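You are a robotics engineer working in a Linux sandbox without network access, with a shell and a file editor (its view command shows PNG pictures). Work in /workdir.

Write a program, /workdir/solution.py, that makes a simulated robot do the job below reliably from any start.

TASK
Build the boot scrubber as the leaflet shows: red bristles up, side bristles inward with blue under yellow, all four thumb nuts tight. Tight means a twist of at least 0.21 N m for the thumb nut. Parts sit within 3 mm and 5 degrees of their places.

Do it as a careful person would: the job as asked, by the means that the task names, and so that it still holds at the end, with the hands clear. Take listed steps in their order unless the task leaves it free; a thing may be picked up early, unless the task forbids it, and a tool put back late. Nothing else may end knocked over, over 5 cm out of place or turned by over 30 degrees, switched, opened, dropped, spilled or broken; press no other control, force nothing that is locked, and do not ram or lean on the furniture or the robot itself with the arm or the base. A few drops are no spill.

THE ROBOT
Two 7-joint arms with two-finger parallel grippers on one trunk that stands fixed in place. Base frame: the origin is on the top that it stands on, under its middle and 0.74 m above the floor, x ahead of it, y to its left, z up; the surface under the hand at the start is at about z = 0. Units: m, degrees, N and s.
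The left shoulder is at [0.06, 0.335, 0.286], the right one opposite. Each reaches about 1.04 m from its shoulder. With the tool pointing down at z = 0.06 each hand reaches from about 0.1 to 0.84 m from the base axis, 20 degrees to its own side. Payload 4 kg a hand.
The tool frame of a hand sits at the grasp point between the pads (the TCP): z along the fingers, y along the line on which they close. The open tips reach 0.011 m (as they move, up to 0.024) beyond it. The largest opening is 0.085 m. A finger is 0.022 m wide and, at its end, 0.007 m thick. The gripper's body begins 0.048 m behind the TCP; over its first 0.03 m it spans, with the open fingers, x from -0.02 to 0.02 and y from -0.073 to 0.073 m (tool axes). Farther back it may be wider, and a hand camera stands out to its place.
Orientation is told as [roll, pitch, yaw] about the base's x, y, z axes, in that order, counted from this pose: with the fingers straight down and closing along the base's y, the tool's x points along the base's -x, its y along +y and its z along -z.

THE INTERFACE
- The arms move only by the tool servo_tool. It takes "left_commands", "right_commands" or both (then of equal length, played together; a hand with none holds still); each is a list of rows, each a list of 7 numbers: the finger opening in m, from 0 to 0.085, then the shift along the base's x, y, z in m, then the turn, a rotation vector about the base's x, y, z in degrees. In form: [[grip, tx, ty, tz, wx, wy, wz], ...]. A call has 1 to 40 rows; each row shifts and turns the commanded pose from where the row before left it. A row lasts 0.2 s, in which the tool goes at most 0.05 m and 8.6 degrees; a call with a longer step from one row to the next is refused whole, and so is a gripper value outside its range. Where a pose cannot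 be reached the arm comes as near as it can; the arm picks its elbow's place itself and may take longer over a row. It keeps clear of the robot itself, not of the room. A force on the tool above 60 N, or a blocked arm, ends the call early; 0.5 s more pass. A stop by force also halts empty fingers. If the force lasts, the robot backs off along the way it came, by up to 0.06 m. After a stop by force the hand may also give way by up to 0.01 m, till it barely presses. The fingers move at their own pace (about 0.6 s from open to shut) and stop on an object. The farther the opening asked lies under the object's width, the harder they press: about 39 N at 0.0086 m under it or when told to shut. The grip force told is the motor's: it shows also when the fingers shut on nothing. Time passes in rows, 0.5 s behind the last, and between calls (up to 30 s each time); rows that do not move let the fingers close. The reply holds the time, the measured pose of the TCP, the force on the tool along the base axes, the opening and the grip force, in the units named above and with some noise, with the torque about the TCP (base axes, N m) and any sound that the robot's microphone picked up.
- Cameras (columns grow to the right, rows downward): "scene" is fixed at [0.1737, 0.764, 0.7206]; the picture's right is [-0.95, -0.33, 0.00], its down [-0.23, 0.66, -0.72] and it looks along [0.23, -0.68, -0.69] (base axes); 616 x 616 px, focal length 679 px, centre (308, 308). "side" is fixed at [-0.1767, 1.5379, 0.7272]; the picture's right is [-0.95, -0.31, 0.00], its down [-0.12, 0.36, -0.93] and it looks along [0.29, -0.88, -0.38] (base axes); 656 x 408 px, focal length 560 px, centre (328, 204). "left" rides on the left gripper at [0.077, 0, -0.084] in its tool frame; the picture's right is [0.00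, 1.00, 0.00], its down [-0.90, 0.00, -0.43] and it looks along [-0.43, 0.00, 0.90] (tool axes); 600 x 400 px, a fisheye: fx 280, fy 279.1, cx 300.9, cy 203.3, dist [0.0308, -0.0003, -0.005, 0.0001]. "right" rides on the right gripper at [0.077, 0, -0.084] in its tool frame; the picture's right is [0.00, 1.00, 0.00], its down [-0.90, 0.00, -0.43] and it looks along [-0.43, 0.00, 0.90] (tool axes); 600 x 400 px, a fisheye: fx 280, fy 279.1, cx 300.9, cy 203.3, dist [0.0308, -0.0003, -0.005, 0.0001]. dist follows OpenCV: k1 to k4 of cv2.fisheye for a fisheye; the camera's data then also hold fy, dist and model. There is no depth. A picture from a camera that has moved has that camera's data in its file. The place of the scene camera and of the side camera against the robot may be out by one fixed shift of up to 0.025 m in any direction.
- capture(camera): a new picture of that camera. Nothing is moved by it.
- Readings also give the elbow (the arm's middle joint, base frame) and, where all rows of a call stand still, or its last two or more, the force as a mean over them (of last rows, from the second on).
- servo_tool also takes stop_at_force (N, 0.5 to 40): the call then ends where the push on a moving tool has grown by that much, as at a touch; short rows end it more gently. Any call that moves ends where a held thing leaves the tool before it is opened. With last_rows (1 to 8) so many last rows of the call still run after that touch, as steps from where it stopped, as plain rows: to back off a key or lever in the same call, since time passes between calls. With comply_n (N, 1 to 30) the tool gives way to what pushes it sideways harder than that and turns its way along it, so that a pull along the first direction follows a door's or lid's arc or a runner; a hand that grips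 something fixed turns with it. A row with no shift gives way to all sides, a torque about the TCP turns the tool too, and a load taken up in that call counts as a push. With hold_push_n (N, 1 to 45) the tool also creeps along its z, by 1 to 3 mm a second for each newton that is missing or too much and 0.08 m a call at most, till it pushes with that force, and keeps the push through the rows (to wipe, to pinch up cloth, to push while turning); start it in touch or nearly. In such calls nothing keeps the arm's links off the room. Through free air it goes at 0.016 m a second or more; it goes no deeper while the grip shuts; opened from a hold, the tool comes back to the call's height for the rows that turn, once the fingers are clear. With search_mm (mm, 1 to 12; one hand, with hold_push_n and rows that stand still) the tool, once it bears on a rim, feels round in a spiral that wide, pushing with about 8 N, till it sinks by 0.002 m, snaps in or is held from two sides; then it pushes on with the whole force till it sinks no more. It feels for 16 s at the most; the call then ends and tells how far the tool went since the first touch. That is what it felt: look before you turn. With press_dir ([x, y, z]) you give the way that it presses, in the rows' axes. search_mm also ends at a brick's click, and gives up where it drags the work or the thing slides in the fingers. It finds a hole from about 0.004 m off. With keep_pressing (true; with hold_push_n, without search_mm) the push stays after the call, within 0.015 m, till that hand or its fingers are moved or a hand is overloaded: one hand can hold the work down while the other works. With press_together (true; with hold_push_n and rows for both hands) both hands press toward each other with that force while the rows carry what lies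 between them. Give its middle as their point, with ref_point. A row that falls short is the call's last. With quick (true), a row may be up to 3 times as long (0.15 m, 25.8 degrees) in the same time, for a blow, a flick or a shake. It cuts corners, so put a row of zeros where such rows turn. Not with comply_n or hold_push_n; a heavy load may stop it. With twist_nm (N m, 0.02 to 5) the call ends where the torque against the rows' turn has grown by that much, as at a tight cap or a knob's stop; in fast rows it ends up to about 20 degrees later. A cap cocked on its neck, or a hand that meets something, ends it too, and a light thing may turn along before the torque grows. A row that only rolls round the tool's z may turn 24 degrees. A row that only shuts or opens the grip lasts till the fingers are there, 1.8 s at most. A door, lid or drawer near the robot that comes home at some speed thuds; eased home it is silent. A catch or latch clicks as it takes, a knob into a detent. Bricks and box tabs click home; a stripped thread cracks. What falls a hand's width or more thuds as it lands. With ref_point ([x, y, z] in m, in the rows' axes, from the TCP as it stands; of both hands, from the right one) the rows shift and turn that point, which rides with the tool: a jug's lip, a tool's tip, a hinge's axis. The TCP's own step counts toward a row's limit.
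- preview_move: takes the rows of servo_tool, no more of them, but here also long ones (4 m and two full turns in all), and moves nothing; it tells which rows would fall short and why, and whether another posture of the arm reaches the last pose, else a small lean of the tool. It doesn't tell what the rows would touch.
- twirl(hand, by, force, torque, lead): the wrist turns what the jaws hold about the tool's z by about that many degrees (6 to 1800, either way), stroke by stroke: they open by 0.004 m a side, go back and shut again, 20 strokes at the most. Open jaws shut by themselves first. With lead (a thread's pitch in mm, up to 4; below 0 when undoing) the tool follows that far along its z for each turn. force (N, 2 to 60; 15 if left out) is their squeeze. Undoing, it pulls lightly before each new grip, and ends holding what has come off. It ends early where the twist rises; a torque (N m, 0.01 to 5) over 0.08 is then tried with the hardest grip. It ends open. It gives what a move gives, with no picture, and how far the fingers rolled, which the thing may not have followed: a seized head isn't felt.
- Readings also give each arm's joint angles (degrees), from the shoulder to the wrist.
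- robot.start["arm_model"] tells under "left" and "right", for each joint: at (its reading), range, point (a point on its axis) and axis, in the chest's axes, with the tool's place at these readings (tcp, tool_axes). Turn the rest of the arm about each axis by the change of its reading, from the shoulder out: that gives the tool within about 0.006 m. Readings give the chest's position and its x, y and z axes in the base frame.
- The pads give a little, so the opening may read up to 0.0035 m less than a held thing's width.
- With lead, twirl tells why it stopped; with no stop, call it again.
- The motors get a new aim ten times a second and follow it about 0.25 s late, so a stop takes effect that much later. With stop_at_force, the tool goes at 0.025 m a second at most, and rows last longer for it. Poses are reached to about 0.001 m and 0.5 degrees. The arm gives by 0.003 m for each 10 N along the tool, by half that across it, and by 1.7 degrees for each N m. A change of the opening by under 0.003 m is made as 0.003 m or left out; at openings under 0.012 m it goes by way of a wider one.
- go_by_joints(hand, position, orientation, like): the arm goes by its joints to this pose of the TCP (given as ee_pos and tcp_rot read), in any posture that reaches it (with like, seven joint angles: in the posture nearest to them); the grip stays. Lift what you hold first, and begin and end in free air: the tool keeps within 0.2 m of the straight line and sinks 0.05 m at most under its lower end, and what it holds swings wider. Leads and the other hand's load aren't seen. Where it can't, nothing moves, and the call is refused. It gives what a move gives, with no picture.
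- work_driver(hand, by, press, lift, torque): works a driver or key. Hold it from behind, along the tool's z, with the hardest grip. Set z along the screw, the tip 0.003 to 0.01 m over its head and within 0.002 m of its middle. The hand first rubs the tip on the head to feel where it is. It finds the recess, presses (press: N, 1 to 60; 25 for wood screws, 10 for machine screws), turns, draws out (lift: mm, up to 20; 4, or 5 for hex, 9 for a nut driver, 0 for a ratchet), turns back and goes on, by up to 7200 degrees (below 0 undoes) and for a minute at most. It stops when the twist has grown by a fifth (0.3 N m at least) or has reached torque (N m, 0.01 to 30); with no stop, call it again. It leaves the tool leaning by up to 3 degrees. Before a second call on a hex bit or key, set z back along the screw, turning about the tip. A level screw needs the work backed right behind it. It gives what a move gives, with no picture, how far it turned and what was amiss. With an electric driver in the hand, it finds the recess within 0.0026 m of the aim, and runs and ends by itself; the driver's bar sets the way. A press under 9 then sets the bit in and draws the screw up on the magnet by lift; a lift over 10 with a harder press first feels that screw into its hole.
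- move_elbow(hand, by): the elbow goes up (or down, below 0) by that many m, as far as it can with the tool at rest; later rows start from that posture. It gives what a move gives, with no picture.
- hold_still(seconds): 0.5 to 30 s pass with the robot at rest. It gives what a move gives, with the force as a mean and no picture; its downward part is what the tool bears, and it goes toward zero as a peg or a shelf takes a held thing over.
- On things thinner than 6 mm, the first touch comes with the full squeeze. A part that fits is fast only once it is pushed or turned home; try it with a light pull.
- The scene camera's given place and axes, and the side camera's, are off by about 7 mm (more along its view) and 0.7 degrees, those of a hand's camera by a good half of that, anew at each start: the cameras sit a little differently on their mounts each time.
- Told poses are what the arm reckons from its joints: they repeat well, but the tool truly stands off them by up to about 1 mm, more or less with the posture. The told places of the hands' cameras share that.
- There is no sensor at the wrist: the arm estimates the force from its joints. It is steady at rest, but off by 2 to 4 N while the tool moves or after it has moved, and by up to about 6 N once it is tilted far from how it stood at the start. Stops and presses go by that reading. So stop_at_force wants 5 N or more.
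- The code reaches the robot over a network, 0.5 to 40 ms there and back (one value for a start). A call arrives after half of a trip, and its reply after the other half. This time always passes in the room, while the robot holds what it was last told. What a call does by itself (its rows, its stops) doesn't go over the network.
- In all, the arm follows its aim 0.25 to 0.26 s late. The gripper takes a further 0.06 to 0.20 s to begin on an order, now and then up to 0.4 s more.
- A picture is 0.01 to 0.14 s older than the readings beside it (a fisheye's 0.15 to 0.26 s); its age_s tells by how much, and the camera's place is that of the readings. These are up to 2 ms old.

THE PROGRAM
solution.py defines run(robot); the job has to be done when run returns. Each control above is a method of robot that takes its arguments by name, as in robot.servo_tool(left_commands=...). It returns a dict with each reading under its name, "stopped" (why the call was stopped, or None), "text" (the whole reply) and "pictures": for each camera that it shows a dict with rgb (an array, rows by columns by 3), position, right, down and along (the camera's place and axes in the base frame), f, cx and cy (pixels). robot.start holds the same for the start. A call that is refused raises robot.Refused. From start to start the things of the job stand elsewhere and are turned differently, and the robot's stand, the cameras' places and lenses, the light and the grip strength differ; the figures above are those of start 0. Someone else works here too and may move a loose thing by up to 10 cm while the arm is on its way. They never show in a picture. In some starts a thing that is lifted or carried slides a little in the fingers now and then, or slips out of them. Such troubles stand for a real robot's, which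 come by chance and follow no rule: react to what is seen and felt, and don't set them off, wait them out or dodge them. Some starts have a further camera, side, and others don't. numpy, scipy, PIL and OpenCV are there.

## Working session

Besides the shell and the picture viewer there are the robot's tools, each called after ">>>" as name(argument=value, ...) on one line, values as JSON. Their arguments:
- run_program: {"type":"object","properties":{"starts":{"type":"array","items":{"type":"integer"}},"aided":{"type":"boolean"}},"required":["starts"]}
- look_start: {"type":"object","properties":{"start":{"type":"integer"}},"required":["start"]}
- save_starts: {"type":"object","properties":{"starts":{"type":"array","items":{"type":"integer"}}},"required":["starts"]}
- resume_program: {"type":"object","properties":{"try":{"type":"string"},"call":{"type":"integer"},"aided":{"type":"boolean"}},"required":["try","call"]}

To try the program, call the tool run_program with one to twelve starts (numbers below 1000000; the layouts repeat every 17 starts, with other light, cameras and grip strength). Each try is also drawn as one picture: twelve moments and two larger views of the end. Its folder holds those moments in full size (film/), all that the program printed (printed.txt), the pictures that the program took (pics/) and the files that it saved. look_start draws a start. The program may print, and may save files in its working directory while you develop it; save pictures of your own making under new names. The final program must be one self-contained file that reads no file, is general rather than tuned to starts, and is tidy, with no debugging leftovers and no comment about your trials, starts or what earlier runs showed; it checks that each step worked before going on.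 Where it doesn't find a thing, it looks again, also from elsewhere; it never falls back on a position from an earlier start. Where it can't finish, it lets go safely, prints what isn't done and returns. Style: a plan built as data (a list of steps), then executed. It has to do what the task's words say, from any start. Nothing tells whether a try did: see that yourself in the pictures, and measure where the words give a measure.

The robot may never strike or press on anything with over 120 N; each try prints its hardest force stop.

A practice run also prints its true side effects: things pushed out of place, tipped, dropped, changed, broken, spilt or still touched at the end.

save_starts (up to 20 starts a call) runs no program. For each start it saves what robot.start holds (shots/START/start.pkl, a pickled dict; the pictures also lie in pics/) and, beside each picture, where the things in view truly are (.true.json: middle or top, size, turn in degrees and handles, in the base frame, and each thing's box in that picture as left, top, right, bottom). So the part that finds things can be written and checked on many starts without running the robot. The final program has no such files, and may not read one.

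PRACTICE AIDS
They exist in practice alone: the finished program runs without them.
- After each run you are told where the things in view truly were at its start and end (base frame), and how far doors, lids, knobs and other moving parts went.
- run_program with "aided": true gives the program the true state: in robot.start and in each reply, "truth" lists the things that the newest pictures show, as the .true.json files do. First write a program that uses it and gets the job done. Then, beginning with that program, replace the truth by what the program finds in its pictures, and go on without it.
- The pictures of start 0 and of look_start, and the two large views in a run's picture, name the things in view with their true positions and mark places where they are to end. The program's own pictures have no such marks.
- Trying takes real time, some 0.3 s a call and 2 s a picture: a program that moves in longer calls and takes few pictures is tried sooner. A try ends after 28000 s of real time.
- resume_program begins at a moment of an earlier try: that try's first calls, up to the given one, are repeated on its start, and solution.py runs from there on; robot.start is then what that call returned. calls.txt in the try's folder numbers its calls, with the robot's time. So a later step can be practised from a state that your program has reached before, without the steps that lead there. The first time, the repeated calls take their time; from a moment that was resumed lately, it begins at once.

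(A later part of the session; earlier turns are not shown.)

```bash
cd /workdir && cat src/d_arm.py src/e_scene.py
```

```text
# ----------------------------------------------------------------------------------------- arms

WRIST_BEHIND_TOOL = 309.5
LEAST_SPAN = 290.0  # from the shoulder to the wrist
ROWS_PER_CALL = 40


class Arm:
    """One arm, with its gripper and its camera."""

    def __init__(self, robot, name):
        self.robot, self.name = robot, name
        self.side = 1 if name == "left" else -1
        self.shoulder = np.array([60.0, 335.0 * self.side, 286.0])
        self.reading = robot.start
        self.grip = min(85.0, self.width)  # the opening that is asked for
        self.mount = np.eye(4)             # how the camera truly sits, against what is told
        self.load = None                   # the thing that it holds, in the tool's frame

    def read(self, key):
        return np.array(self.reading[f"{self.name}_{key}"], float)

    @property
    def pose(self):
        turned = np.eye(4)
        turned[:3, :3] = Rotation.from_euler("xyz", self.read("tcp_rot"), degrees=True).as_matrix()
        return shift(*1000 * self.read("ee_pos")) @ turned @ DOWN

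    @property
    def width(self):
        return 1000 * float(self.read("grip_width"))

    def wrist(self, tool):
        """From the shoulder to the wrist."""
        return tool[:3, 3] - WRIST_BEHIND_TOOL * tool[:3, 2] - self.shoulder

    def azimuth(self, tool):
        x, y, _ = self.wrist(tool)
        return np.degrees(np.arctan2(y, x))

    def swing(self, tool):
        """The tool's yaw against the arm's plane; the last joint has its stop at 0 and 360."""
        return (yaw_of(tool) - self.azimuth(tool)) % 360

    def effort(self, tool):
        """Next to nothing where the arm takes this pose with ease, ten where it hardly can."""
        span, swing = np.linalg.norm(self.wrist(tool)), abs(self.swing(tool) - 180)
        strain = max(0, (LEAST_SPAN - span) / 25, (span - 660) / 50, (swing - 125) / 30)
        return 10 * strain + 300 * max(0, strain - 0.8) + swing / 100 + lean_of(tool) / 10

    def least_height(self, tool):
        """How low the tool can go at this place before the wrist gets too near to the shoulder."""
        x, y, z = self.wrist(tool)
        squared = LEAST_SPAN ** 2 - x * x - y * y
        return tool[2, 3] - z + np.sqrt(squared) if squared > 0 else 0.0

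    def sweep(self, start, end):
        """Poses on a straight line, the tool turning the way round that the last joint allows."""
        joint = 180 - self.side * self.read("joint angles")[6]
        expected = self.swing(end) - joint + wrap(self.azimuth(end) - self.azimuth(start))
        turn = expected + wrap(yaw_of(end) - yaw_of(start) - expected)
        lean = rotation_vector(inverse(start) @ spin(z=-turn) @ end)
        count = int(max(distance(start, end) / 32, (abs(turn) + np.linalg.norm(lean)) / 8)) + 1
        poses = []
        for part in np.arange(1, count + 1) / count:
            pose = spin(z=part * turn) @ start @ spin(*part * lean)
            pose[:3, 3] = (1 - part) * start[:3, 3] + part * end[:3, 3]
            poses.append(pose)
        return poses

    def rows(self, poses, step=45.0, turn=8.2):
        rows = []
        for a, b in zip([self.pose] + poses, poses):
            move, roll = b[:3, 3] - a[:3, 3], rotation_vector(b @ inverse(a))
            count = int(max(np.linalg.norm(move) / step, np.linalg.norm(roll) / turn)) + 1
            rows += [[self.grip / 1000, *(move / count / 1000).tolist(), *(roll / count).tolist()]] * count
        return rows

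    def still(self, count):
        return [[self.grip / 1000] + [0.0] * 6] * count

    def play(self, rows, **options):
        """Runs the rows; returns why they were stopped, or None."""
        for first in range(0, len(rows), ROWS_PER_CALL):
            batch = {f"{self.name}_commands": rows[first:first + ROWS_PER_CALL]}
            self.reading = self.robot.servo_tool(**batch, **options)
            if self.reading["stopped"]:
                return self.reading["stopped"]
        return None

    def reaches(self, poses):
        rows = self.rows(poses, step=400, turn=90)
        rows = rows if len(rows) <= ROWS_PER_CALL else self.rows(poses[::-3][::-1], step=400, turn=90)
        reply = self.robot.preview_move(**{f"{self.name}_commands": rows})
        return not any("fall short" in key for key in reply)

    def move(self, poses, step=45.0, rest=0):
        """Goes through the poses in free air."""
        stopped = self.play(self.rows(poses, step) + self.still(rest))
        if stopped or distance(self.pose, poses[-1]) > 6 or angle(self.pose, poses[-1]) > 4:
            raise Trouble(f"the {self.name} arm didn't get to its goal ({stopped or 'fell short'})")

    def feel(self, goal, force=10.0, **options):
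        """Goes slowly to the goal; returns whether it met something on the way."""
        return bool(self.play(self.rows([goal], step=4.5), stop_at_force=force, **options))

    def settle(self, goal):
        """Takes out what is left between the tool and a goal close by."""
        for _ in range(3):
            if distance(self.pose, goal) < 0.3 and angle(self.pose, goal) < 0.2:
                return
            self.move([goal], step=10, rest=1)

    def roll(self, turn, **options):
        """Turns the tool about the vertical; returns why it was stopped, or None."""
        count = int(abs(turn) / 23.5) + 1
        return self.play([[self.grip / 1000, 0.0, 0.0, 0.0, 0.0, 0.0, float(turn) / count]] * count, **options)

    def raise_elbow(self):
        """Brings the elbow back up where it has drifted to one side."""
        for _ in range(2):
            axis, elbow = unit(self.wrist(self.pose)), 1000 * self.read("elbow") - self.shoulder
            out = elbow - axis * (elbow @ axis)
            if np.linalg.norm(out) * np.hypot(*axis[:2]) - out[2] > 8:
                with contextlib.suppress(self.robot.Refused):
                    self.reading = self.robot.move_elbow(hand=self.name, by=0.3)

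    def holds(self, kind):
        return -4 < self.width - kind.width < 3

        self.grip = float(np.clip(opening, 0, 85))
        self.play(self.still(2))

    def look(self):
        self.play(self.still(1))
        return View(self.robot.capture(camera=self.name)["pictures"][self.name], self)


# ---------------------------------------------------------------------------------------- scene

class Scene:
    """What is known of the things on the table."""

    def __init__(self):
        self.base = None     # with the parts that are on it
        self.leaflet = None
        self.loose = []
        self.unfitted = dict(PARTS)
        self.spots = []      # places on the table where parts have lain

    def things(self, but=None):
        return [thing for thing in (self.base, self.leaflet, *self.loose) if thing not in (None, but)]

    def parts(self, kind):
        return [part for part in self.loose if part.kind is kind]

    def missing(self, kind):
        return self.unfitted[kind] - len(self.parts(kind))

    def part_in(self, kind, slot, slack=3.0):
        """The loose part that sits in this place of the base, if there is one."""
        for part in self.parts(kind):
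            off, turned = part.misfit(self.base.pose @ slot)
            if off < slack and turned < (12 if kind is NUT else 3):
                return part
        return None

    def join(self, part, slot):
        """From now on the part counts as a piece of the base."""
        self.loose.remove(part)
        self.unfitted[part.kind] -= 1
        self.base.kind = self.base.kind.carrying(part.kind, slot)

    def follow_base(self, views):
        """Takes up a small shift of the base; returns False if it isn't where it should be."""
        found = refit(self.base, views, IN_PLACE, self.things(but=self.base))
        if found.match > 0.5:
            self.base.pose = found.pose
        return found.match > 0.5

    def update(self, views, place):
        """Checks the things near this place against the views, and adds those that were missing."""
        if distance(self.base.pose, place) < 200 and not self.follow_base(views):
            for found in recognise(self.base.kind, views, [self.leaflet])[:1]:
                self.base.pose = found.pose
        for part in [part for part in self.loose if np.hypot(*(part.pose - place)[:2, 3]) < 150]:
            others, flat = self.things(but=part), part.pose[2, 3] < 1 and lean_of(part.pose) < 1
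            found = refit(part, views, ON_TABLE if flat else ANY_WAY, others)
            if convincing(found, views, others):
                part.pose = found.pose
            elif found.shown >= 2:
                self.loose.remove(part)
        for tumbled in (False, True):
            self.add_missing(views, tumbled)

    def add_missing(self, views, tumbled):
        for kind in PARTS:
            if self.missing(kind):
                self.loose += recognise(kind, views, self.things(), tumbled)[:self.missing(kind)]

    def obstacles(self, but=None):
        """Points all over what a hand has to keep off: the things, the wall and the arms' columns."""
        room = [Thing(COLUMN, shift(60, y)) for y in (-335, 335)]
        room.append(Thing(WALL, shift(self.leaflet.surface[:, 0].max() + 10)))
        return np.vstack([thing.surface for thing in self.things(but) + room])

    def ceiling(self):
        """A function that tells how high each point has to be to pass over all things near it."""
        def cells(points):
            index = np.round((points[:, :2] - TABLE[0, 0, :2]) / GRID_STEP).astype(int)
            return tuple(np.clip(index, 0, np.array(TABLE.shape[:2]) - 1).T)

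        heights = np.full(TABLE.shape[:2], 35, np.float32)
        for thing in self.things():
            np.maximum.at(heights, cells(thing.surface), thing.surface[:, 2])
        heights = cv2.dilate(heights, cv2.getStructuringElement(cv2.MORPH_ELLIPSE, (13, 13))) + 20
        return lambda points: heights[cells(points)]


# --------------------------------------------------------------------------------------- grasps

AMPLE_ROOM = 9.0
LAY_ASIDE = 70.0     # the cost of laying a part down on the way, to take it anew
OUT_OF_QUESTION = 150.0


@dataclass
class Move:
    """A way to take a part and to bring it somewhere."""
    arm: Arm
    part: Thing
    closing: np.ndarray  # the tool in the part's frame when the fingers close
    opening: float
    grasp: np.ndarray    # the same once it is held
    goal: np.ndarray


def first(row):
    return row[0]


@lru_cache(maxsize=None)
def grasps(kind):
    """Rows of (cost, tool once held, tool when closing) in the part's frame, the cheapest first."""
    rows = []
    for x, flip, pitch, roll, (rank, z) in itertools.product(
            kind.grip_x, (0, 180) if len(kind.twins) == 1 else (0,), (0, -8, 8, -15, 15, -22, 22),
            (0, -12, 12, -22, 22), enumerate(kind.tip_z)):
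        tips = shift(x, kind.grip_y, z + 11 * abs(np.sin(np.radians(pitch))))
        tool = spin(z=flip) @ spin(y=pitch) @ DOWN @ shift(z=-tip_reach(kind.width))
        cost = abs(x) / 10 + abs(pitch) / 10 + 15 * rank + 1.5 * abs(roll)
        rows.append((cost, tips @ tool, tips @ spin(x=roll) @ tool))
    return sorted(rows, key=first)


def crowding(tool, opening, width, obstacles):
    """The cost of coming down to this pose among the obstacles."""
    if min(lowest_tip(tool, opening), lowest_tip(tool, width)) < 1:
        return np.inf
    near = obstacles.data[obstacles.query_ball_point(tool[:3, 3] + 60 * UP, 190)]
    room = min(hand_clearance(shift(z=rise) @ tool, opening, near, AMPLE_ROOM)
               for rise in ((0,) if lean_of(tool) < 3 else (0, 25, 50, 80)))
    return (AMPLE_ROOM - room) ** 2 / 5 + 60 * max(0, 1.2 - room)


def cheapest(arm, options, width, obstacles, limit):
    """The best of the options (cost, tool, opening, what goes with it), if it is under the limit."""
    best = None
    for cost, tool, opening, rest in sorted(((o[0] + arm.effort(o[1]), *o[1:]) for o in options), key=first):
        if cost >= limit:
            break
        cost += crowding(tool, opening, width, obstacles)
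        if cost < limit:
            limit, best = cost, (cost, opening, rest)
    return best


def free_places(scene, part, arms):
    """Rows of (cost, pose) for laying the part down where it has room and is easy to take."""
    taken, rows = cKDTree(scene.obstacles(but=part)[:, :2]), []
    for (a, b), yaw in itertools.product(itertools.combinations_with_replacement(scene.spots, 2),
                                         (0, 90, 180, 270)):
        pose = shift(*(a + b) / 2) @ spin(z=yaw)
        room = taken.query(transform(pose, part.kind.core[::5])[:, :2], distance_upper_bound=50)[0].min()
        if room > 12:
            effort = min(arm.effort(pose @ grasp) for arm in arms for _, grasp, _ in grasps(part.kind)[:2])
            rows.append((LAY_ASIDE + max(0, 50 - room) / 3 + effort + distance(pose, part.pose) / 50, pose))
    return sorted(rows, key=first)[:12]


def best_move(scene, goals, arms, failed, limit):
    """The cheapest move under the limit, or None.  For each part there are goals (cost, pose),
    each arm comes with a cost, and moves like those that have failed cost more."""
    best = None
    for part, places in goals.items():
        kind, obstacles = part.kind, cKDTree(scene.obstacles(but=part))
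        twins = [spin(z=turn) for turn in kind.twins]
        least = min((cost for cost, _ in places), default=np.inf)
        for (cost, grasp, closing), (arm, extra) in itertools.product(grasps(kind), arms.items()):
            cost += extra + 6 * sum(m.arm is arm and np.allclose(m.grasp, grasp, atol=0.1) for m in failed)
            take = cost + least < limit and cheapest(
                arm, [((24 - more) / 6, part.pose @ twin @ closing, kind.width + more, twin @ closing)
                      for twin in twins for more in (24, 16, 10)], kind.width, obstacles, limit - cost - least)
            put = take and cheapest(
                arm, [(price, goal @ twin @ grasp, kind.width + 10, goal @ twin)
                      for twin in twins for price, goal in places], kind.width, obstacles, limit - cost - take[0])
            if put:
                limit, best = cost + take[0] + put[0], Move(arm, part, take[2], take[1], grasp, put[2])
    return best
```

```bash
cd /workdir && cat src/f_job.py src/z_dev.py
```

```text
# ------------------------------------------------------------------------------------------ job

HOVER = 85.0
TIGHT = 0.34  # N m
STROKE = 280.0


def viewpoint(place, yaw, back=90.0, pitch=0.0):
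    """The tool's pose for looking down at a place from 300 mm above the table."""
    camera = shift(*place[:2, 3], 300) @ spin(z=yaw) @ shift(x=-back) @ spin(y=pitch) @ DOWN
    return camera @ shift(*-CAMERA[:3, 3])


class Job:
    """The robot at work: the methods that take a step are the actions of the plan."""

    def __init__(self, robot):
        self.robot, self.scene = robot, Scene()
        self.arms = [Arm(robot, "right"), Arm(robot, "left")]
        self.active = self.arms[1]  # the other one keeps out of the way
        self.failed = []            # the moves that have been tried for the present step
        self.taken_from = None      # the tool's pose when it took up its load

    # Getting about

    def travel(self, arm, goal):
        """Takes the tool to the goal, over all that lies between and no higher than needed."""
        if arm is not self.active:
            self.park()
            self.active = arm
        body = [solid.surface[::3] for solid in finger_solids(arm.grip) + HAND_BODY]
        body = np.vstack(body + ([arm.load.surface] if arm.load else []))
        ceiling = self.scene.ceiling()
        arm.raise_elbow()
        path, heights = [arm.pose] + arm.sweep(arm.pose, goal), []
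        for pose in path:
            points = transform(pose, body)
            heights.append(max(pose[2, 3] + max(0, *ceiling(points) - points[:, 2]), arm.least_height(pose)))
        rising = np.maximum.accumulate(heights[1:] + heights[-1:])
        falling = np.maximum.accumulate((heights[:1] + heights[:-1])[::-1])[::-1]
        heights = np.maximum(heights, np.minimum(rising, falling))
        path = [at_height(pose, z) for pose, z in zip(path, heights)] + [goal]
        if not arm.reaches(path):
            raise Trouble(f"the {arm.name} arm can't get there")
        arm.move(path, rest=1)
        arm.raise_elbow()

    def park(self):
        self.travel(self.active, shift(400, 450 * self.active.side, 260) @ spin(z=180) @ DOWN)

    def arm_costs(self):
        return {arm: 0 if arm is self.active else 2 for arm in self.arms}

    # Looking

    def views_of(self, arm, poses):
        views = []
        for pose in poses:
            self.travel(arm, pose)
            if arm.grip < 85:
                arm.set_grip(85)
            views.append(arm.look())
        return views

    def circle(self, place):
        """Three views of a place from different sides."""
        place = shift(np.clip(place[0, 3], 200, 500), np.clip(place[1, 3], -400, 450))
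        arm = self.active if place[1, 3] * self.active.side > -150 else self.arms[self.active is self.arms[0]]
        swings = (100, 180, 260) if arm.swing(arm.pose) < 180 else (260, 180, 100)
        return self.views_of(arm, [viewpoint(place, arm.azimuth(place @ DOWN) + swing) for swing in swings])

    def look_around(self, place):
        self.scene.update(self.circle(place), place)

    def search(self, kind):
        """Looks all over the table till a part of this kind is known."""
        for x, y in ((300, 0), (250, -270), (450, -270), (450, 330), (250, 330), (450, 0), (200, 0)):
            if self.scene.parts(kind):
                return
            self.look_around(shift(x, y))
        if not self.scene.parts(kind):
            raise Impasse(f"no {kind.name} is to be found")

    def survey(self, step):
        scene = self.scene = Scene()
        overviews = (self.views_of(self.arms[0], [viewpoint(shift(300, y), yaw)])[0]
                     for y, yaw in ((0, 270), (0, 180), (200, 180), (-200, 180)))
        scene.base = next(filter(None, (find_base(BASE, view) for view in overviews)), None)
        if scene.base is None:
            raise Trouble("the base isn't to be seen")
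        rounds, sides = [], []
        for arm in self.arms:
            place = scene.base.pose
            views = self.views_of(arm, [viewpoint(place, 0, back=20, pitch=15)]
                                  + [viewpoint(place, yaw * arm.side) for yaw in (90, 180, 270)])
            scene.base = calibrate(arm, scene.base, views)
            if scene.base.match < 0.75:
                raise Trouble("the views of the base don't agree")
            rounds += views
            sides += self.circle(shift(380, place[1, 3] + 250 * arm.side))
        scene.leaflet = find_leaflet(rounds + sides, scene.base)
        if scene.leaflet.match < 0.4:
            raise Trouble("the leaflet isn't to be seen")
        scene.add_missing(sides, tumbled=False)
        scene.add_missing(rounds + sides, tumbled=False)
        scene.spots = [part.pose[:2, 3] for part in scene.loose]

    def confirm(self, arm, part):
        """Measures the part anew from close by."""
        views, others = [arm.look()], self.scene.things(but=part)
        found = refit(part, views, IN_PLACE, others)
        if found.match < 0.55 or distance(found.pose, part.pose) > 8:
            raise Trouble(f"the {part.kind.name} is no longer where it was")
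        part.pose = found.pose

    # Handling parts

    def choose(self, kind, slot):
        """The best way to bring a part to the slot, or failing that to where it is easier to take."""
        scene, goal = self.scene, self.scene.base.pose @ slot
        self.search(kind)
        parts = sorted(scene.parts(kind), key=lambda part: distance(part.pose, goal))
        move = best_move(scene, {part: [(distance(part.pose, goal) / 40, goal)] for part in parts},
                         self.arm_costs(), self.failed, LAY_ASIDE + 20)
        move = move or best_move(scene, {part: free_places(scene, part, self.arms) for part in parts},
                                 self.arm_costs(), self.failed, OUT_OF_QUESTION)
        if move is None:
            raise Trouble(f"there is no room to take the {kind.name}")
        self.failed.append(move)
        return move

    def pick_up(self, move):
        arm, part = move.arm, move.part
        arm.grip = move.opening
        self.travel(arm, shift(z=HOVER) @ part.pose @ move.closing)
        self.confirm(arm, part)
        arm.move([shift(z=50) @ part.pose @ move.closing])
        if arm.feel(part.pose @ move.closing):
            raise Trouble("something is in the fingers' way")
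        self.confirm(arm, part)
        arm.settle(part.pose @ move.closing)
        arm.set_grip(0)
        if not arm.holds(part.kind):
            raise Trouble(f"the fingers didn't close on the {part.kind.name}")
        self.scene.loose.remove(part)
        arm.load, self.taken_from = Thing(part.kind, inverse(move.grasp)), arm.pose
        if arm.feel(shift(z=25) @ arm.pose, force=20) or not arm.holds(part.kind):
            raise Trouble(f"the {part.kind.name} didn't come along")

    def release(self, arm):
        """Opens the fingers and draws them back."""
        if arm.load and arm.holds(arm.load.kind):
            self.scene.loose.append(Thing(arm.load.kind, arm.pose @ arm.load.pose))
        arm.load = None
        arm.set_grip(max(arm.grip, arm.width + 10))
        arm.move([shift(z=45) @ arm.pose])

    def put_down(self, arm, tool):
        self.travel(arm, shift(z=25) @ tool)
        arm.feel(shift(z=-5) @ tool, force=7)
        self.release(arm)

    def line_up(self, arm, slot, rise):
        """Brings the load just over the slot, as one picture shows both; returns the seated tool's pose."""
        for _ in range(4):
            view = arm.look()
            part = fit_in_fingers(Thing(arm.load.kind, arm.pose @ arm.load.pose), view, [self.scene.base])
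            base = fit(self.scene.base, [view], IN_PLACE, [part], (), (5, 3, 2, 2))
            if not arm.holds(part.kind) or part.match < 0.5 or base.match < 0.4:
                raise Trouble(f"the {part.kind.name} and its place aren't seen as they should be")
            arm.load.pose = inverse(arm.pose) @ part.pose
            seat = base.pose @ slot @ inverse(arm.load.pose)
            close = distance(arm.pose, shift(z=rise + 7) @ seat) < 2
            arm.settle(shift(z=rise + 7) @ seat)
            if close:
                break
        return seat

    def insert(self, arm, slot, entry):
        """Lowers the load into a pocket or onto the studs, which begin at the height of the entry."""
        rise = entry - slot[2, 3]
        self.travel(arm, shift(z=rise + 20) @ self.scene.base.pose @ slot @ inverse(arm.load.pose))
        for _ in range(3):
            seat = self.line_up(arm, slot, rise)
            arm.feel(shift(z=-4) @ seat)
            for _ in range(4):
                if 3 < arm.pose[2, 3] - seat[2, 3] < rise - 4:
                    arm.feel(at_height(arm.pose, seat[2, 3] - 4), force=12, comply_n=4)
            if arm.pose[2, 3] - seat[2, 3] < rise - 4:
                return self.release(arm)
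            arm.move([shift(z=10) @ arm.pose])
        raise Trouble(f"the {arm.load.kind.name} doesn't go in")

    def bring(self, kind, slot, entry):
        move = self.choose(kind, slot)
        self.pick_up(move)
        if distance(move.goal, self.scene.base.pose @ slot) > 1:
            self.put_down(move.arm, move.goal @ move.grasp)
            raise Trouble(f"the {kind.name} had to be laid down for a better grip")
        self.insert(move.arm, inverse(self.scene.base.pose) @ move.goal, entry)

    def mount(self, step):
        if not self.scene.part_in(step.kind, step.slot):
            self.bring(step.kind, step.slot, step.entry)
            self.look_around(self.scene.base.pose @ step.slot)
        part = self.scene.part_in(step.kind, step.slot)
        if not part:
            raise Trouble(f"the {step.kind.name} isn't seated")
        self.scene.join(part, step.slot)

    # The thumb nuts

    def reach_for_nut(self, slot, height):
        """Puts the open fingers round the nut on this stud; returns the arm and the tool's pose."""
        nut = self.scene.base.pose @ at_height(slot, height)
        tool = shift(*nut[:3, 3]) @ grasps(NUT)[0][1]
        arm = min(self.arms, key=lambda arm: self.arm_costs()[arm] - arm.side * nut[1, 3] / 50)
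        tool = tool @ spin(z=arm.swing(tool) - 180 - STROKE / 2)
        arm.grip = NUT.width + 12
        self.travel(arm, shift(z=25) @ tool)
        base = fit(self.scene.base, [arm.look()], IN_PLACE, (), (), (5, 3, 2, 2))
        if base.match < 0.4:
            raise Trouble("the base is no longer where it was")
        tool[:2, 3] = (base.pose @ slot)[:2, 3]
        if arm.feel(tool):
            raise Trouble("something is in the fingers' way")
        return arm, tool

    def run_down(self, arm, tool, depth):
        """Turns the nut down in long strokes till it bears on the rail."""
        sunk = 0.0
        for _ in range(int(depth / THREAD_PITCH * 360 / STROKE) + 5):
            arm.settle(shift(z=-min(sunk, depth) - 0.5) @ tool)
            arm.set_grip(0)
            if not arm.holds(NUT):
                raise Trouble("the fingers didn't close on the thumb nut")
            bears = arm.roll(-STROKE, twist_nm=0.4)
            arm.set_grip(NUT.width + 10)
            turned = (yaw_of(tool) - yaw_of(arm.pose) + 30) % 360 - 30
            arm.roll(turned)
            sunk += THREAD_PITCH * turned / 360
            if bears and sunk > depth - 3:
                return
        raise Trouble("the thumb nut doesn't run down")

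    def twist_tight(self, arm, tool):
        arm.settle(tool)
        arm.roll(-60)
        arm.reading = self.robot.twirl(hand=arm.name, by=360, torque=TIGHT, lead=THREAD_PITCH)
        tight = "rose to the torque" in (arm.reading["stopped"] or "")
        arm.grip = arm.width
        self.release(arm)
        if not tight:
            raise Trouble("the thumb nut doesn't get tight")

    def screw_on(self, step):
        scene, start = self.scene, at_height(step.slot, THREAD_START)
        nut = scene.part_in(NUT, at_height(step.slot, (THREAD_START + NUT_SEAT) / 2), slack=6)
        if not nut:
            self.bring(NUT, start, step.entry)
            nut = scene.loose[-1]
        height = np.clip((inverse(scene.base.pose) @ nut.pose)[2, 3], NUT_SEAT, THREAD_START)
        arm, tool = self.reach_for_nut(step.slot, height)
        self.run_down(arm, tool, height - NUT_SEAT)
        nut.pose = scene.base.pose @ step.slot
        self.twist_tight(arm, shift(z=NUT_SEAT - height) @ tool)
        self.look_around(nut.pose)
        if scene.part_in(NUT, step.slot) is not nut:
            raise Trouble("the thumb nut isn't down on the rail")
        scene.join(nut, step.slot)

    def retighten(self, step):
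        self.twist_tight(*self.reach_for_nut(step.slot, NUT_SEAT))

    def stand_clear(self, step):
        self.park()

    # When an attempt has failed

    def let_go(self):
        """Empties the hand: what it still holds goes back, or else straight down."""
        arm = self.active
        if arm.load and arm.holds(arm.load.kind):
            with contextlib.suppress(Trouble, self.robot.Refused):
                return self.put_down(arm, self.taken_from)
            arm.feel(at_height(arm.pose, 20), force=7)
        self.release(arm)

    def carry_out(self, step):
        self.failed, place = [], None
        for _ in range(ATTEMPTS):
            try:
                if place is not None:
                    self.let_go()
                    if step.kind:
                        self.look_around(place)
                return step.action(self, step)
            except (Trouble, self.robot.Refused) as trouble:
                print(f"{step.text}: {trouble}")
                place = self.active.pose
        raise Impasse(f"it didn't work in {ATTEMPTS} attempts")


# ----------------------------------------------------------------------------------------- plan

ATTEMPTS = 8


@dataclass
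class Step:
    text: str
    action: object
    kind: Kind = None
    slot: np.ndarray = None  # the part's place, in the frame of the scrubber's base
    entry: float = STUD_TOP  # the height at which it meets the base


def build_plan():
    plan = [Step("find the base and the parts", Job.survey)]
    for number, x in enumerate(BRUSH_POCKETS, 1):
        slot = shift(x, 0, POCKET_FLOOR) @ spin(z=90)
        plan.append(Step(f"fit red brush {number}, bristles up", Job.mount, RED, slot, TRAY_TOP))
    slot = shift(BAR_POCKET, 0, POCKET_FLOOR) @ spin(z=90)
    plan.append(Step("fit the mud bar", Job.mount, BAR, slot, TRAY_TOP))
    height = COLLAR_TOP
    for kind in (BLUE, YELLOW, RAIL):
        for number, turn in enumerate((0, 180), 1):
            slot = spin(z=turn) @ shift(0, -STUD_Y, height)
            plan.append(Step(f"fit {kind.name} {number}", Job.mount, kind, slot))
        height += kind.solids[0].high[2]
    nuts = list(enumerate((shift(x, y, NUT_SEAT) for x, y in STUDS), 1))
    plan += [Step(f"screw on thumb nut {number}", Job.screw_on, NUT, slot) for number, slot in nuts]
    plan += [Step(f"check that nut {number} is tight", Job.retighten, NUT, slot) for number, slot in nuts[::-1]]
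    return plan + [Step("take the hands away", Job.stand_clear)]


def run(robot):
    job, plan = Job(robot), build_plan()
    for number, step in enumerate(plan):
        try:
            job.carry_out(step)
        except Impasse as impasse:
            with contextlib.suppress(Trouble, robot.Refused):
                job.let_go()
                job.park()
            print(f"Stopped: {impasse}.  Not done:", "; ".join(later.text for later in plan[number:]))
            return
    print("The boot scrubber is built.")


# ---- development logging
import sys, time, pickle
_T0 = time.time(); _S = {'n': 0, 'truth': [], 'job': None}
np.set_printoptions(precision=1, suppress=True, linewidth=200)
_KINDS = {'red bottom brush': RED, 'mud bar': BAR, 'blue side brush': BLUE, 'yellow side brush': YELLOW, 'clamp rail': RAIL, 'thumb nut': NUT}
def _log(*a):
    j = _S['job']; print(f"[{int(time.time()-_T0)} {int(time.process_time())} t{j.active.reading['t'] if j else 0}]", *a)
def _true(kind, pose):
    T = [t for t in _S['truth'] if _KINDS.get(t['name']) is kind]
    if not T: return ''
    c = transform(pose, (kind.surface.min(0) + kind.surface.max(0)) / 2)
    t = min(T, key=lambda t: np.linalg.norm(np.array(t['centre'])*1000 - c))
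    return f"err {c - np.array(t['centre'])*1000} tilt {t['tilt']}"
def _wrap(cls, name, after=None, before=None):
    old = getattr(cls, name) if cls else globals()[name]
    def new(*a, **k):
        if before: before(*a, **k)
        r = old(*a, **k)
        if after: after(r, *a, **k)
        return r
    setattr(cls, name, new) if cls else globals().__setitem__(name, new)
    return new
def _look(self):
    self.play(self.still(1)); o = self.robot.capture(camera=self.name); _S['truth'] = o.get('truth', []); p = o['pictures'][self.name]; v = View(p, self); v.n = _S['n']
    sc = _S['job'].scene; pk = lambda t: None if t is None else (t.kind.name, t.pose)
    pickle.dump(dict(picture={k: x for k, x in p.items() if k != 'rgb'}, png=cv2.imencode('.png', p['rgb'])[1], truth=_S['truth'], reading={k: x for k, x in self.reading.items() if k not in ('pictures', 'truth', 'text')}, hand=self.name, mount=self.mount, base=pk(sc.base), leaflet=pk(sc.leaflet), loose=[pk(t) for t in sc.loose], load=pk(self.load), joined=_S.setdefault('joined', [])[:]), open(f"v{_S['n']:03d}.pkl", 'wb')); _S['n'] += 1
    return v
Arm.look = _look
_wrap(Scene, 'join', before=lambda s, part, slot: (_S.setdefault('joined', []).append((part.kind.name, slot)), _log('  joined', part.kind.name, np.array(part.misfit(s.base.pose @ slot)), _true(part.kind, s.base.pose @ slot))))
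_wrap(Job, 'carry_out', before=lambda s, step: _log('STEP', step.text))
_wrap(None, 'calibrate', after=lambda r, arm, b, v: _log('  calib', arm.name, as_vector(arm.mount), 'base', r.pose[:3, 3], f'{yaw_of(r.pose):.1f} m {r.match:.2f}'))
_wrap(None, 'find_leaflet', after=lambda r, *a: _log('  leaflet', r.pose[:2, 3], f'm {r.match:.2f}'))
_wrap(None, 'recognise', after=lambda r, kind, views, others, tumbled=False: _log('  recognise', kind.name, 'T' if tumbled else '', f'v{views[0].n}-{views[-1].n}', [f"{t.pose[:3,3].round()} y{yaw_of(t.pose):.0f} l{lean_of(t.pose):.0f} m{t.match:.2f}" for t in r]))
_wrap(Job, 'choose', after=lambda m, s, kind, slot: _log('  move', m.arm.name, m.part.pose[:3, 3].round(), f'yaw {yaw_of(m.part.pose):.0f} grasp', m.grasp[:3, 3].round(), f'lean {lean_of(m.grasp):.0f}/{lean_of(m.closing):.0f} op {m.opening:.0f} goal', m.goal[:3, 3].round(), 'eff %.1f %.1f' % (m.arm.effort(m.part.pose @ m.closing), m.arm.effort(m.goal @ m.grasp)), 'room %.1f %.1f' % (hand_clearance(m.part.pose @ m.closing, m.opening, s.scene.obstacles(m.part), 20), hand_clearance(m.goal @ m.grasp, kind.width + 10, s.scene.obstacles(m.part), 20))))
_refit = refit
def refit(thing, views, spread, others=()):
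    r = _refit(thing, views, spread, others)
    if len(views) == 1 or (r.match < 0.7 and sys._getframe(1).f_code.co_name in ('update', 'follow_base')): _log('    refit', thing.kind.name, f'v{views[-1].n} m {r.match:.2f} sup {r.support}/{r.shown} d {distance(r.pose, thing.pose):.1f}', _true(r.kind, r.pose))
    return r
_wrap(None, 'fit_in_fingers', after=lambda r, t, v, o: _log('    inhand', f'v{v.n} m {r.match:.2f}', as_vector(inverse(v.tool) @ r.pose @ inverse(t.pose) @ v.tool @ spin())[3:], transform(inverse(v.tool), r.pose[:3, 3]) - transform(inverse(v.tool), t.pose[:3, 3]), _true(r.kind, r.pose)))
def _felt(r, s, goal, force=10.0, **o):
    if r or o: _log('    feel', 'hit' if r else 'free', (s.pose - goal)[:3, 3], 'F', s.read('ft_force'), f'w {s.width:.1f}', o or '', (s.reading['stopped'] or '')[:70] if 'changed by' not in (s.reading['stopped'] or '') else '')
_wrap(Arm, 'feel', after=_felt)
_wrap(Arm, 'roll', after=lambda r, s, turn, **o: r and _log('    roll', f'z {s.pose[2,3]:.1f} sw {s.swing(s.pose):.0f} T', s.reading[s.name + '_wrist_torque'], s.read('ft_force'), r[:80]))
_wrap(Job, 'twist_tight', before=lambda *a: _log('  twist'))
_run = run
def run(robot):
    sys.stdout = open('log.txt', 'w', buffering=1)
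    init = Job.__init__
    def new(s, robot): init(s, robot); _S['job'] = s
    Job.__init__ = new
    class Proxy:
        def __getattr__(s, k):
            f = getattr(robot, k)
            if k == 'twirl':
                def g(**a):
                    o = f(**a); _log('    twirl', o.get('fingers rolled'), o.get('strokes'), o['stopped'], [(t['centre'], t['yaw']) for t in o.get('truth', []) if 'nut' in t['name'] and np.linalg.norm(np.array(t['centre']) - o[a['hand'] + '_ee_pos']) < .05]); return o
                return g
            if k == 'move_elbow':
                def g(**a):
                    o = f(**a); _log('    elbow', a['hand']); return o
                return g
            return f
    try: _run(Proxy())
    except Exception:
        import traceback; traceback.print_exc(file=sys.stdout)
    _log('END')
```

```bash
cd /workdir && ls; ls runs | tail -40; ls dev; cat dev/v.py dev/data.py; cat runs/012_start17/log.txt | cut -c1-260 | head -90
```

```text
__pycache__
dev
mk.sh
pics
runs
shots
solution.py
src
src_v0
start0
002_start0
003_start0
004_start0
004_start3
005_start0
006_start0
007_start0
008_start0
009_start1
009_start2
010_start10
010_start11
010_start12
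010_start13
010_start14
010_start15
010_start4
010_start5
010_start6
010_start7
010_start8
010_start9
011_start10
012_start17
012_start21
a.png
b.png
core0.py
data.py
det.py
det0.pkl
det1.pkl
detsum.py
dims.py
fb2.py
fitbase.py
gsum.py
lay.py
lib0.py
m.py
t1.py
t10.py
t2.py
t3.py
t4.py
t5.py
t6.py
t7.py
t8.py
t9.py
v.py
vis0.py
import glob,pickle,time,os,numpy as np,cv2
exec(''.join(open('/workdir/src/'+f).read() for f in ('a_geometry.py','b_shapes.py','c_vision.py','d_arm.py','e_scene.py','f_job.py')))
from dev.data import *
np.set_printoptions(precision=2,suppress=True,linewidth=200)
KINDS = {'red bottom brush': RED, 'mud bar': BAR, 'blue side brush': BLUE, 'yellow side brush': YELLOW, 'clamp rail': RAIL, 'thumb nut': NUT, 'boot scrubber base': BASE, 'leaflet': LEAFLET}
def from_truth(t):
    k = KINDS[t['name']]; c = np.array(t['centre'])*1000
    P = shift(c[0], c[1], c[2]-{RED:19.6,BAR:22,BLUE:16,YELLOW:16,RAIL:6,NUT:8,BASE:71,LEAFLET:140}[k]) @ spin(z=t['yaw'])
    if abs(P[2,3])<1: P[2,3]=0
    if k in (BLUE, YELLOW): P = P @ spin(z=-90) @ shift(y=-11)
    if k in (RAIL, BASE): P = P @ spin(z=90)
    if k is LEAFLET: P = P @ spin(z=90) @ shift(x=-82) @ LEAFLET.rests[0]
    th = Thing(k, P); th.t = t
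    return th
class FakeRobot:
    def __init__(s,r): s.start=r
class Run:
    def __init__(s,d):
        s.d=d; s.arms={}
    def view(s,f):
        d=load(f); h=d['hand']
        if h not in s.arms: s.arms[h]=Arm(FakeRobot(d['reading']),h)
        a=s.arms[h]; a.reading=d['reading']; v=View(d['picture'],a); v.truth=[from_truth(t) for t in d['truth']]; v.f=f; v.tag=d['tag']; return v
    def views(s,tag): return [s.view(f) for f in files(tag,s.d)]
    def calib(s,verbose=False):
        V=s.views('base'); s.base={}
        for h in s.arms:
            vs=[v for v in V if v.arm.name==h]; b=[t for v in vs for t in v.truth if t.kind is BASE][0]
            f=calibrate(s.arms[h],b,vs); s.base[h]=f
            if verbose:
                per=np.array([as_vector(inverse(f.pose)@fit(f,[v],ON_TABLE,by_colour=()).pose)[[0,1,2,5]] for v in vs])
                print(s.d[-7:],h,'mount',as_vector(s.arms[h].mount),'base',as_vector(inverse(b.pose)@f.pose)[[0,1,2,5]],'m %.2f'%f.match,'per view',np.abs(per).max(0))
        return s
RUNS=[f'runs/009_start{s}' for s in (1,2)]+[f'runs/010_start{s}' for s in range(4,16)]
def draw(v,things,scale=3,coarse=False,others=(),crop=None):
    im=cv2.resize(v.lens['rgb'],None,fx=scale,fy=scale,interpolation=cv2.INTER_CUBIC).copy(); U=[]
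    for t in things:
        P=edge_points(t,v,others,coarse)[0]; U.append(v.project(P))
        for u in U[-1]: cv2.circle(im,(int((u[0]+.5)*scale*16-8),int((u[1]+.5)*scale*16-8)),16,(255,0,255) if t.kind.colour!='red' else (0,255,255),-1,cv2.LINE_AA,4)
    if crop:
        U=np.vstack(U); c=(U.min(0)+U.max(0))/2; x0=int(np.clip(c[0]-crop[0]/2,0,600-crop[0])); y0=int(np.clip(c[1]-crop[1]/2,0,400-crop[1])); im=im[y0*scale:(y0+crop[1])*scale,x0*scale:(x0+crop[0])*scale]
    return im
import glob,pickle,numpy as np,cv2
def files(tag,runs='runs/0[01][09]_start*'): return sorted(glob.glob(f'{runs}/p*_{tag}.pkl'))
def load(f): return pickle.load(open(f,'rb'))
def grid(ims,cols,out,scale=1):
    ims=[cv2.resize(i,None,fx=scale,fy=scale,interpolation=cv2.INTER_AREA if scale<1 else cv2.INTER_CUBIC) for i in ims]
    h=max(i.shape[0] for i in ims); w=max(i.shape[1] for i in ims); rows=(len(ims)+cols-1)//cols
    M=np.zeros((rows*h,cols*w,3),np.uint8)
    for k,i in enumerate(ims): M[k//cols*h:k//cols*h+i.shape[0],k%cols*w:k%cols*w+i.shape[1]]=i
    cv2.imwrite(out,M[:,:,::-1])
[0 0 t0.0] STEP find the base and the parts
[28 2 t24.6]     elbow right
[33 2 t30.1]     elbow right
[36 3 t32.9]   calib right [-3.2 -1.7  5.5  0.   0.1  0.3] base [301.6  44.3  -0.2] -0.7 m 0.90
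[57 3 t55.4]     elbow left
[76 4 t70.7]   calib left [ 1.3  3.8 -3.1  0.3 -0.1 -0.1] base [301.7  44.5   0. ] -0.2 m 0.91
[93 7 t83.1]   leaflet [547.3 105. ] m 0.69
[95 9 t83.1]   recognise red brush  v5-14 ['[500. 261.   0.] y85 l0 m0.93', '[411. 247.   0.] y88 l0 m0.92', '[ 429. -186.   -0.] y85 l0 m0.87']
[103 17 t83.1]   recognise mud bar  v5-14 ['[ 488. -156.    0.] y87 l0 m0.80']
[109 23 t83.1]   recognise blue brush  v5-14 ['[ 286. -146.   -0.] y-8 l0 m0.99', '[199. 226.  -0.] y3 l0 m0.98']
[112 26 t83.1]   recognise yellow brush  v5-14 ['[276. 324.   0.] y-178 l0 m0.99', '[ 272. -238.   -0.] y2 l0 m0.98']
[119 31 t83.1]   recognise rail  v5-14 ['[ 251. -331.   -0.] y4 l0 m0.98', '[214. 387.  -0.] y5 l0 m0.97']
[127 38 t83.1]   recognise thumb nut  v5-14 ['[ 411. -279.   -0.] y0 l0 m0.94', '[452. 406.   0.] y-0 l0 m0.92', '[347. 230.   0.] y0 l0 m0.90', '[ 547. -249.    0.] y0 l0 m0.89']
[127 38 t83.1] STEP fit red brush 1, bristles up
[128 39 t83.1]   move left [411. 247.   0.] yaw 88 grasp [10.  0. 34.] lean 0/0 op 64 goal [395.  44.  11.] eff 0.8 0.5 room 12.1 4.3
[146 40 t116.0]     refit red brush v15 m 0.79 sup 1/1 d 0.3 err [-0.1  0.5 -0.5] tilt 0
[151 40 t120.5]     refit red brush v16 m 1.00 sup 1/1 d 0.5 err [-0.6  0.4 -0.5] tilt 0
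[163 40 t130.4]     inhand v17 m 0.75 [ 0.   0.3 -0.1] [ 0.9 -0.2 -0.8] err [-0.3  0.2  0.6] tilt 1
[168 40 t134.2]     inhand v18 m 0.92 [0.  0.3 0. ] [ 0.1  0.  -0.8] err [0.4 0.  1.7] tilt 1
[174 40 t139.0]     feel hit [ 0.6 -0.3  5.2] F [0.9 1.6 2. ] w 40.0  
[189 40 t152.1]     elbow left
fit red brush 1, bristles up: the red brush isn't seated
[211 46 t167.1]   move left [ 429. -186.   -0.] yaw 85 grasp [20.  0. 34.] lean 0/0 op 64 goal [395.  44.  11.] eff 0.4 0.5 room 7.1 4.5
[217 46 t175.0]     refit red brush v25 m 0.92 sup 1/1 d 0.9 err [ 0.2  0.3 -0.5] tilt 0
[221 46 t179.6]     refit red brush v26 m 1.00 sup 1/1 d 0.7 err [-0.4 -0.1 -0.5] tilt 0
fit red brush 1, bristles up: the left arm didn't get to its goal (fell short)
[239 46 t193.1]     feel hit [ 0.3 -0.8 13.3] F [0.2 3.7 0.7] w 40.0  
[263 49 t208.6]   move left [397.  43.  13.] yaw 90 grasp [ 3.  0. 36.] lean 8/8 op 64 goal [395.  44.  11.] eff 1.6 1.3 room 4.8 4.7
[273 50 t217.9]     refit red brush v30 m 0.91 sup 1/1 d 0.6 err [-0.9  0.8  1.5] tilt 0
[278 50 t222.3]     refit red brush v31 m 0.95 sup 1/1 d 0.6 err [-0.5  0.4  1.5] tilt 0
[288 50 t230.7]     inhand v32 m 0.79 [-0.  -0.5  0. ] [-0.5  0.1  3.9] err [-0.3 -0.  -1.8] tilt 7
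[295 50 t234.3]     inhand v33 m 0.79 [-0.  -0.3  0. ] [-0.   0.   0.3] err [-0.4 -0.4 -1.8] tilt 7
[301 50 t239.1]     feel hit [ 1.  -0.   3.8] F [2.4 2.1 2.4] w 40.3  
[323 52 t253.5]   recognise red brush  v34-36 []
[328 57 t253.5]   recognise red brush T v34-36 ['[407.  30.  36.] y90 l14 m0.67']
fit red brush 1, bristles up: the red brush isn't seated
[351 57 t272.5]     refit red brush v39 m 0.63 sup 2/3 d 1.9 err [  8.4 -13.3  25. ] tilt 0
[353 59 t272.5]   move left [408.  31.  37.] yaw 90 grasp [13.  0. 36.] lean 8/8 op 64 goal [395.  44.  11.] eff 1.9 1.4 room 20.0 4.7
[359 59 t277.8]     refit red brush v40 m 0.77 sup 1/1 d 1.1 err [  9.5 -13.4  25. ] tilt 0
[366 59 t282.2]     refit red brush v41 m 0.50 sup 0/1 d 0.0 err [  9.5 -13.4  25. ] tilt 0
fit red brush 1, bristles up: the red brush is no longer where it was
[386 60 t296.9]     refit red brush v44 m 0.70 sup 3/3 d 3.4 err [  8.6 -13.9  21.6] tilt 0
[388 62 t296.9]   move right [411.  30.  35.] yaw 90 grasp [10.  0. 34.] lean 0/0 op 64 goal [395.  44.  11.] eff 2.5 0.4 room 11.8 4.3
[403 62 t308.8]     refit red brush v45 m 0.62 sup 1/1 d 3.8 err [  5.1 -15.4  21.6] tilt 0
[410 63 t313.2]     refit red brush v46 m 0.56 sup 1/1 d 2.0 err [  3.8 -17.   21.6] tilt 0
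fit red brush 1, bristles up: the fingers didn't close on the red brush
fit red brush 1, bristles up: the right arm didn't get to its goal (fell short)
[427 63 t325.7]     elbow right
[446 65 t337.5]   recognise red brush  v47-49 []
[453 72 t337.5]   recognise red brush T v47-49 ['[395.  45.  19.] y90 l9 m0.73']
[454 73 t337.5]   move right [395.  45.  19.] yaw 90 grasp [ 3.  0. 36.] lean 8/8 op 64 goal [395.  44.  11.] eff 1.8 1.3 room 10.0 4.7
[469 73 t353.0]     refit red brush v50 m 0.82 sup 1/1 d 2.5 err [1.  0.4 7.5] tilt 0
[474 73 t357.3]     refit red brush v51 m 0.87 sup 1/1 d 0.3 err [1.1 0.  7.5] tilt 0
[489 73 t365.9]     inhand v52 m 0.88 [-0.   0.1  0.1] [-0.5  0.2  0.1] err [0.4 0.  9.6] tilt 7
[497 73 t370.2]     inhand v53 m 0.83 [ 0.  -0.5  0. ] [-1.3  0.2  7.5] err [-0.9 -0.   3.4] tilt 4
fit red brush 1, bristles up: the red brush and its place aren't seen as they should be
[518 75 t384.8]   recognise red brush  v54-56 []
[522 80 t384.8]   recognise red brush T v54-56 ['[399.  46.  37.] y89 l3 m0.68']
[523 80 t384.8]   move right [399.  46.  37.] yaw 89 grasp [20.  0. 34.] lean 0/0 op 64 goal [395.  44.  11.] eff 0.8 0.4 room 14.7 4.6
[536 80 t396.9]     refit red brush v57 m 0.74 sup 1/1 d 2.2 err [ 2.3 -0.2 25.5] tilt 0
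[542 80 t401.2]     refit red brush v58 m 0.75 sup 1/1 d 3.1 err [ 5.5  0.1 25.5] tilt 0
fit red brush 1, bristles up: the fingers didn't close on the red brush
Stopped: it didn't work in 8 attempts.  Not done: fit red brush 1, bristles up; fit red brush 2, bristles up; fit red brush 3, bristles up; fit the mud bar; fit blue brush 1; fit blue brush 2; fit yellow brush 1; fit yellow brush 2; fit rail 1; fit rail 2; scr
[553 81 t412.6] END
```

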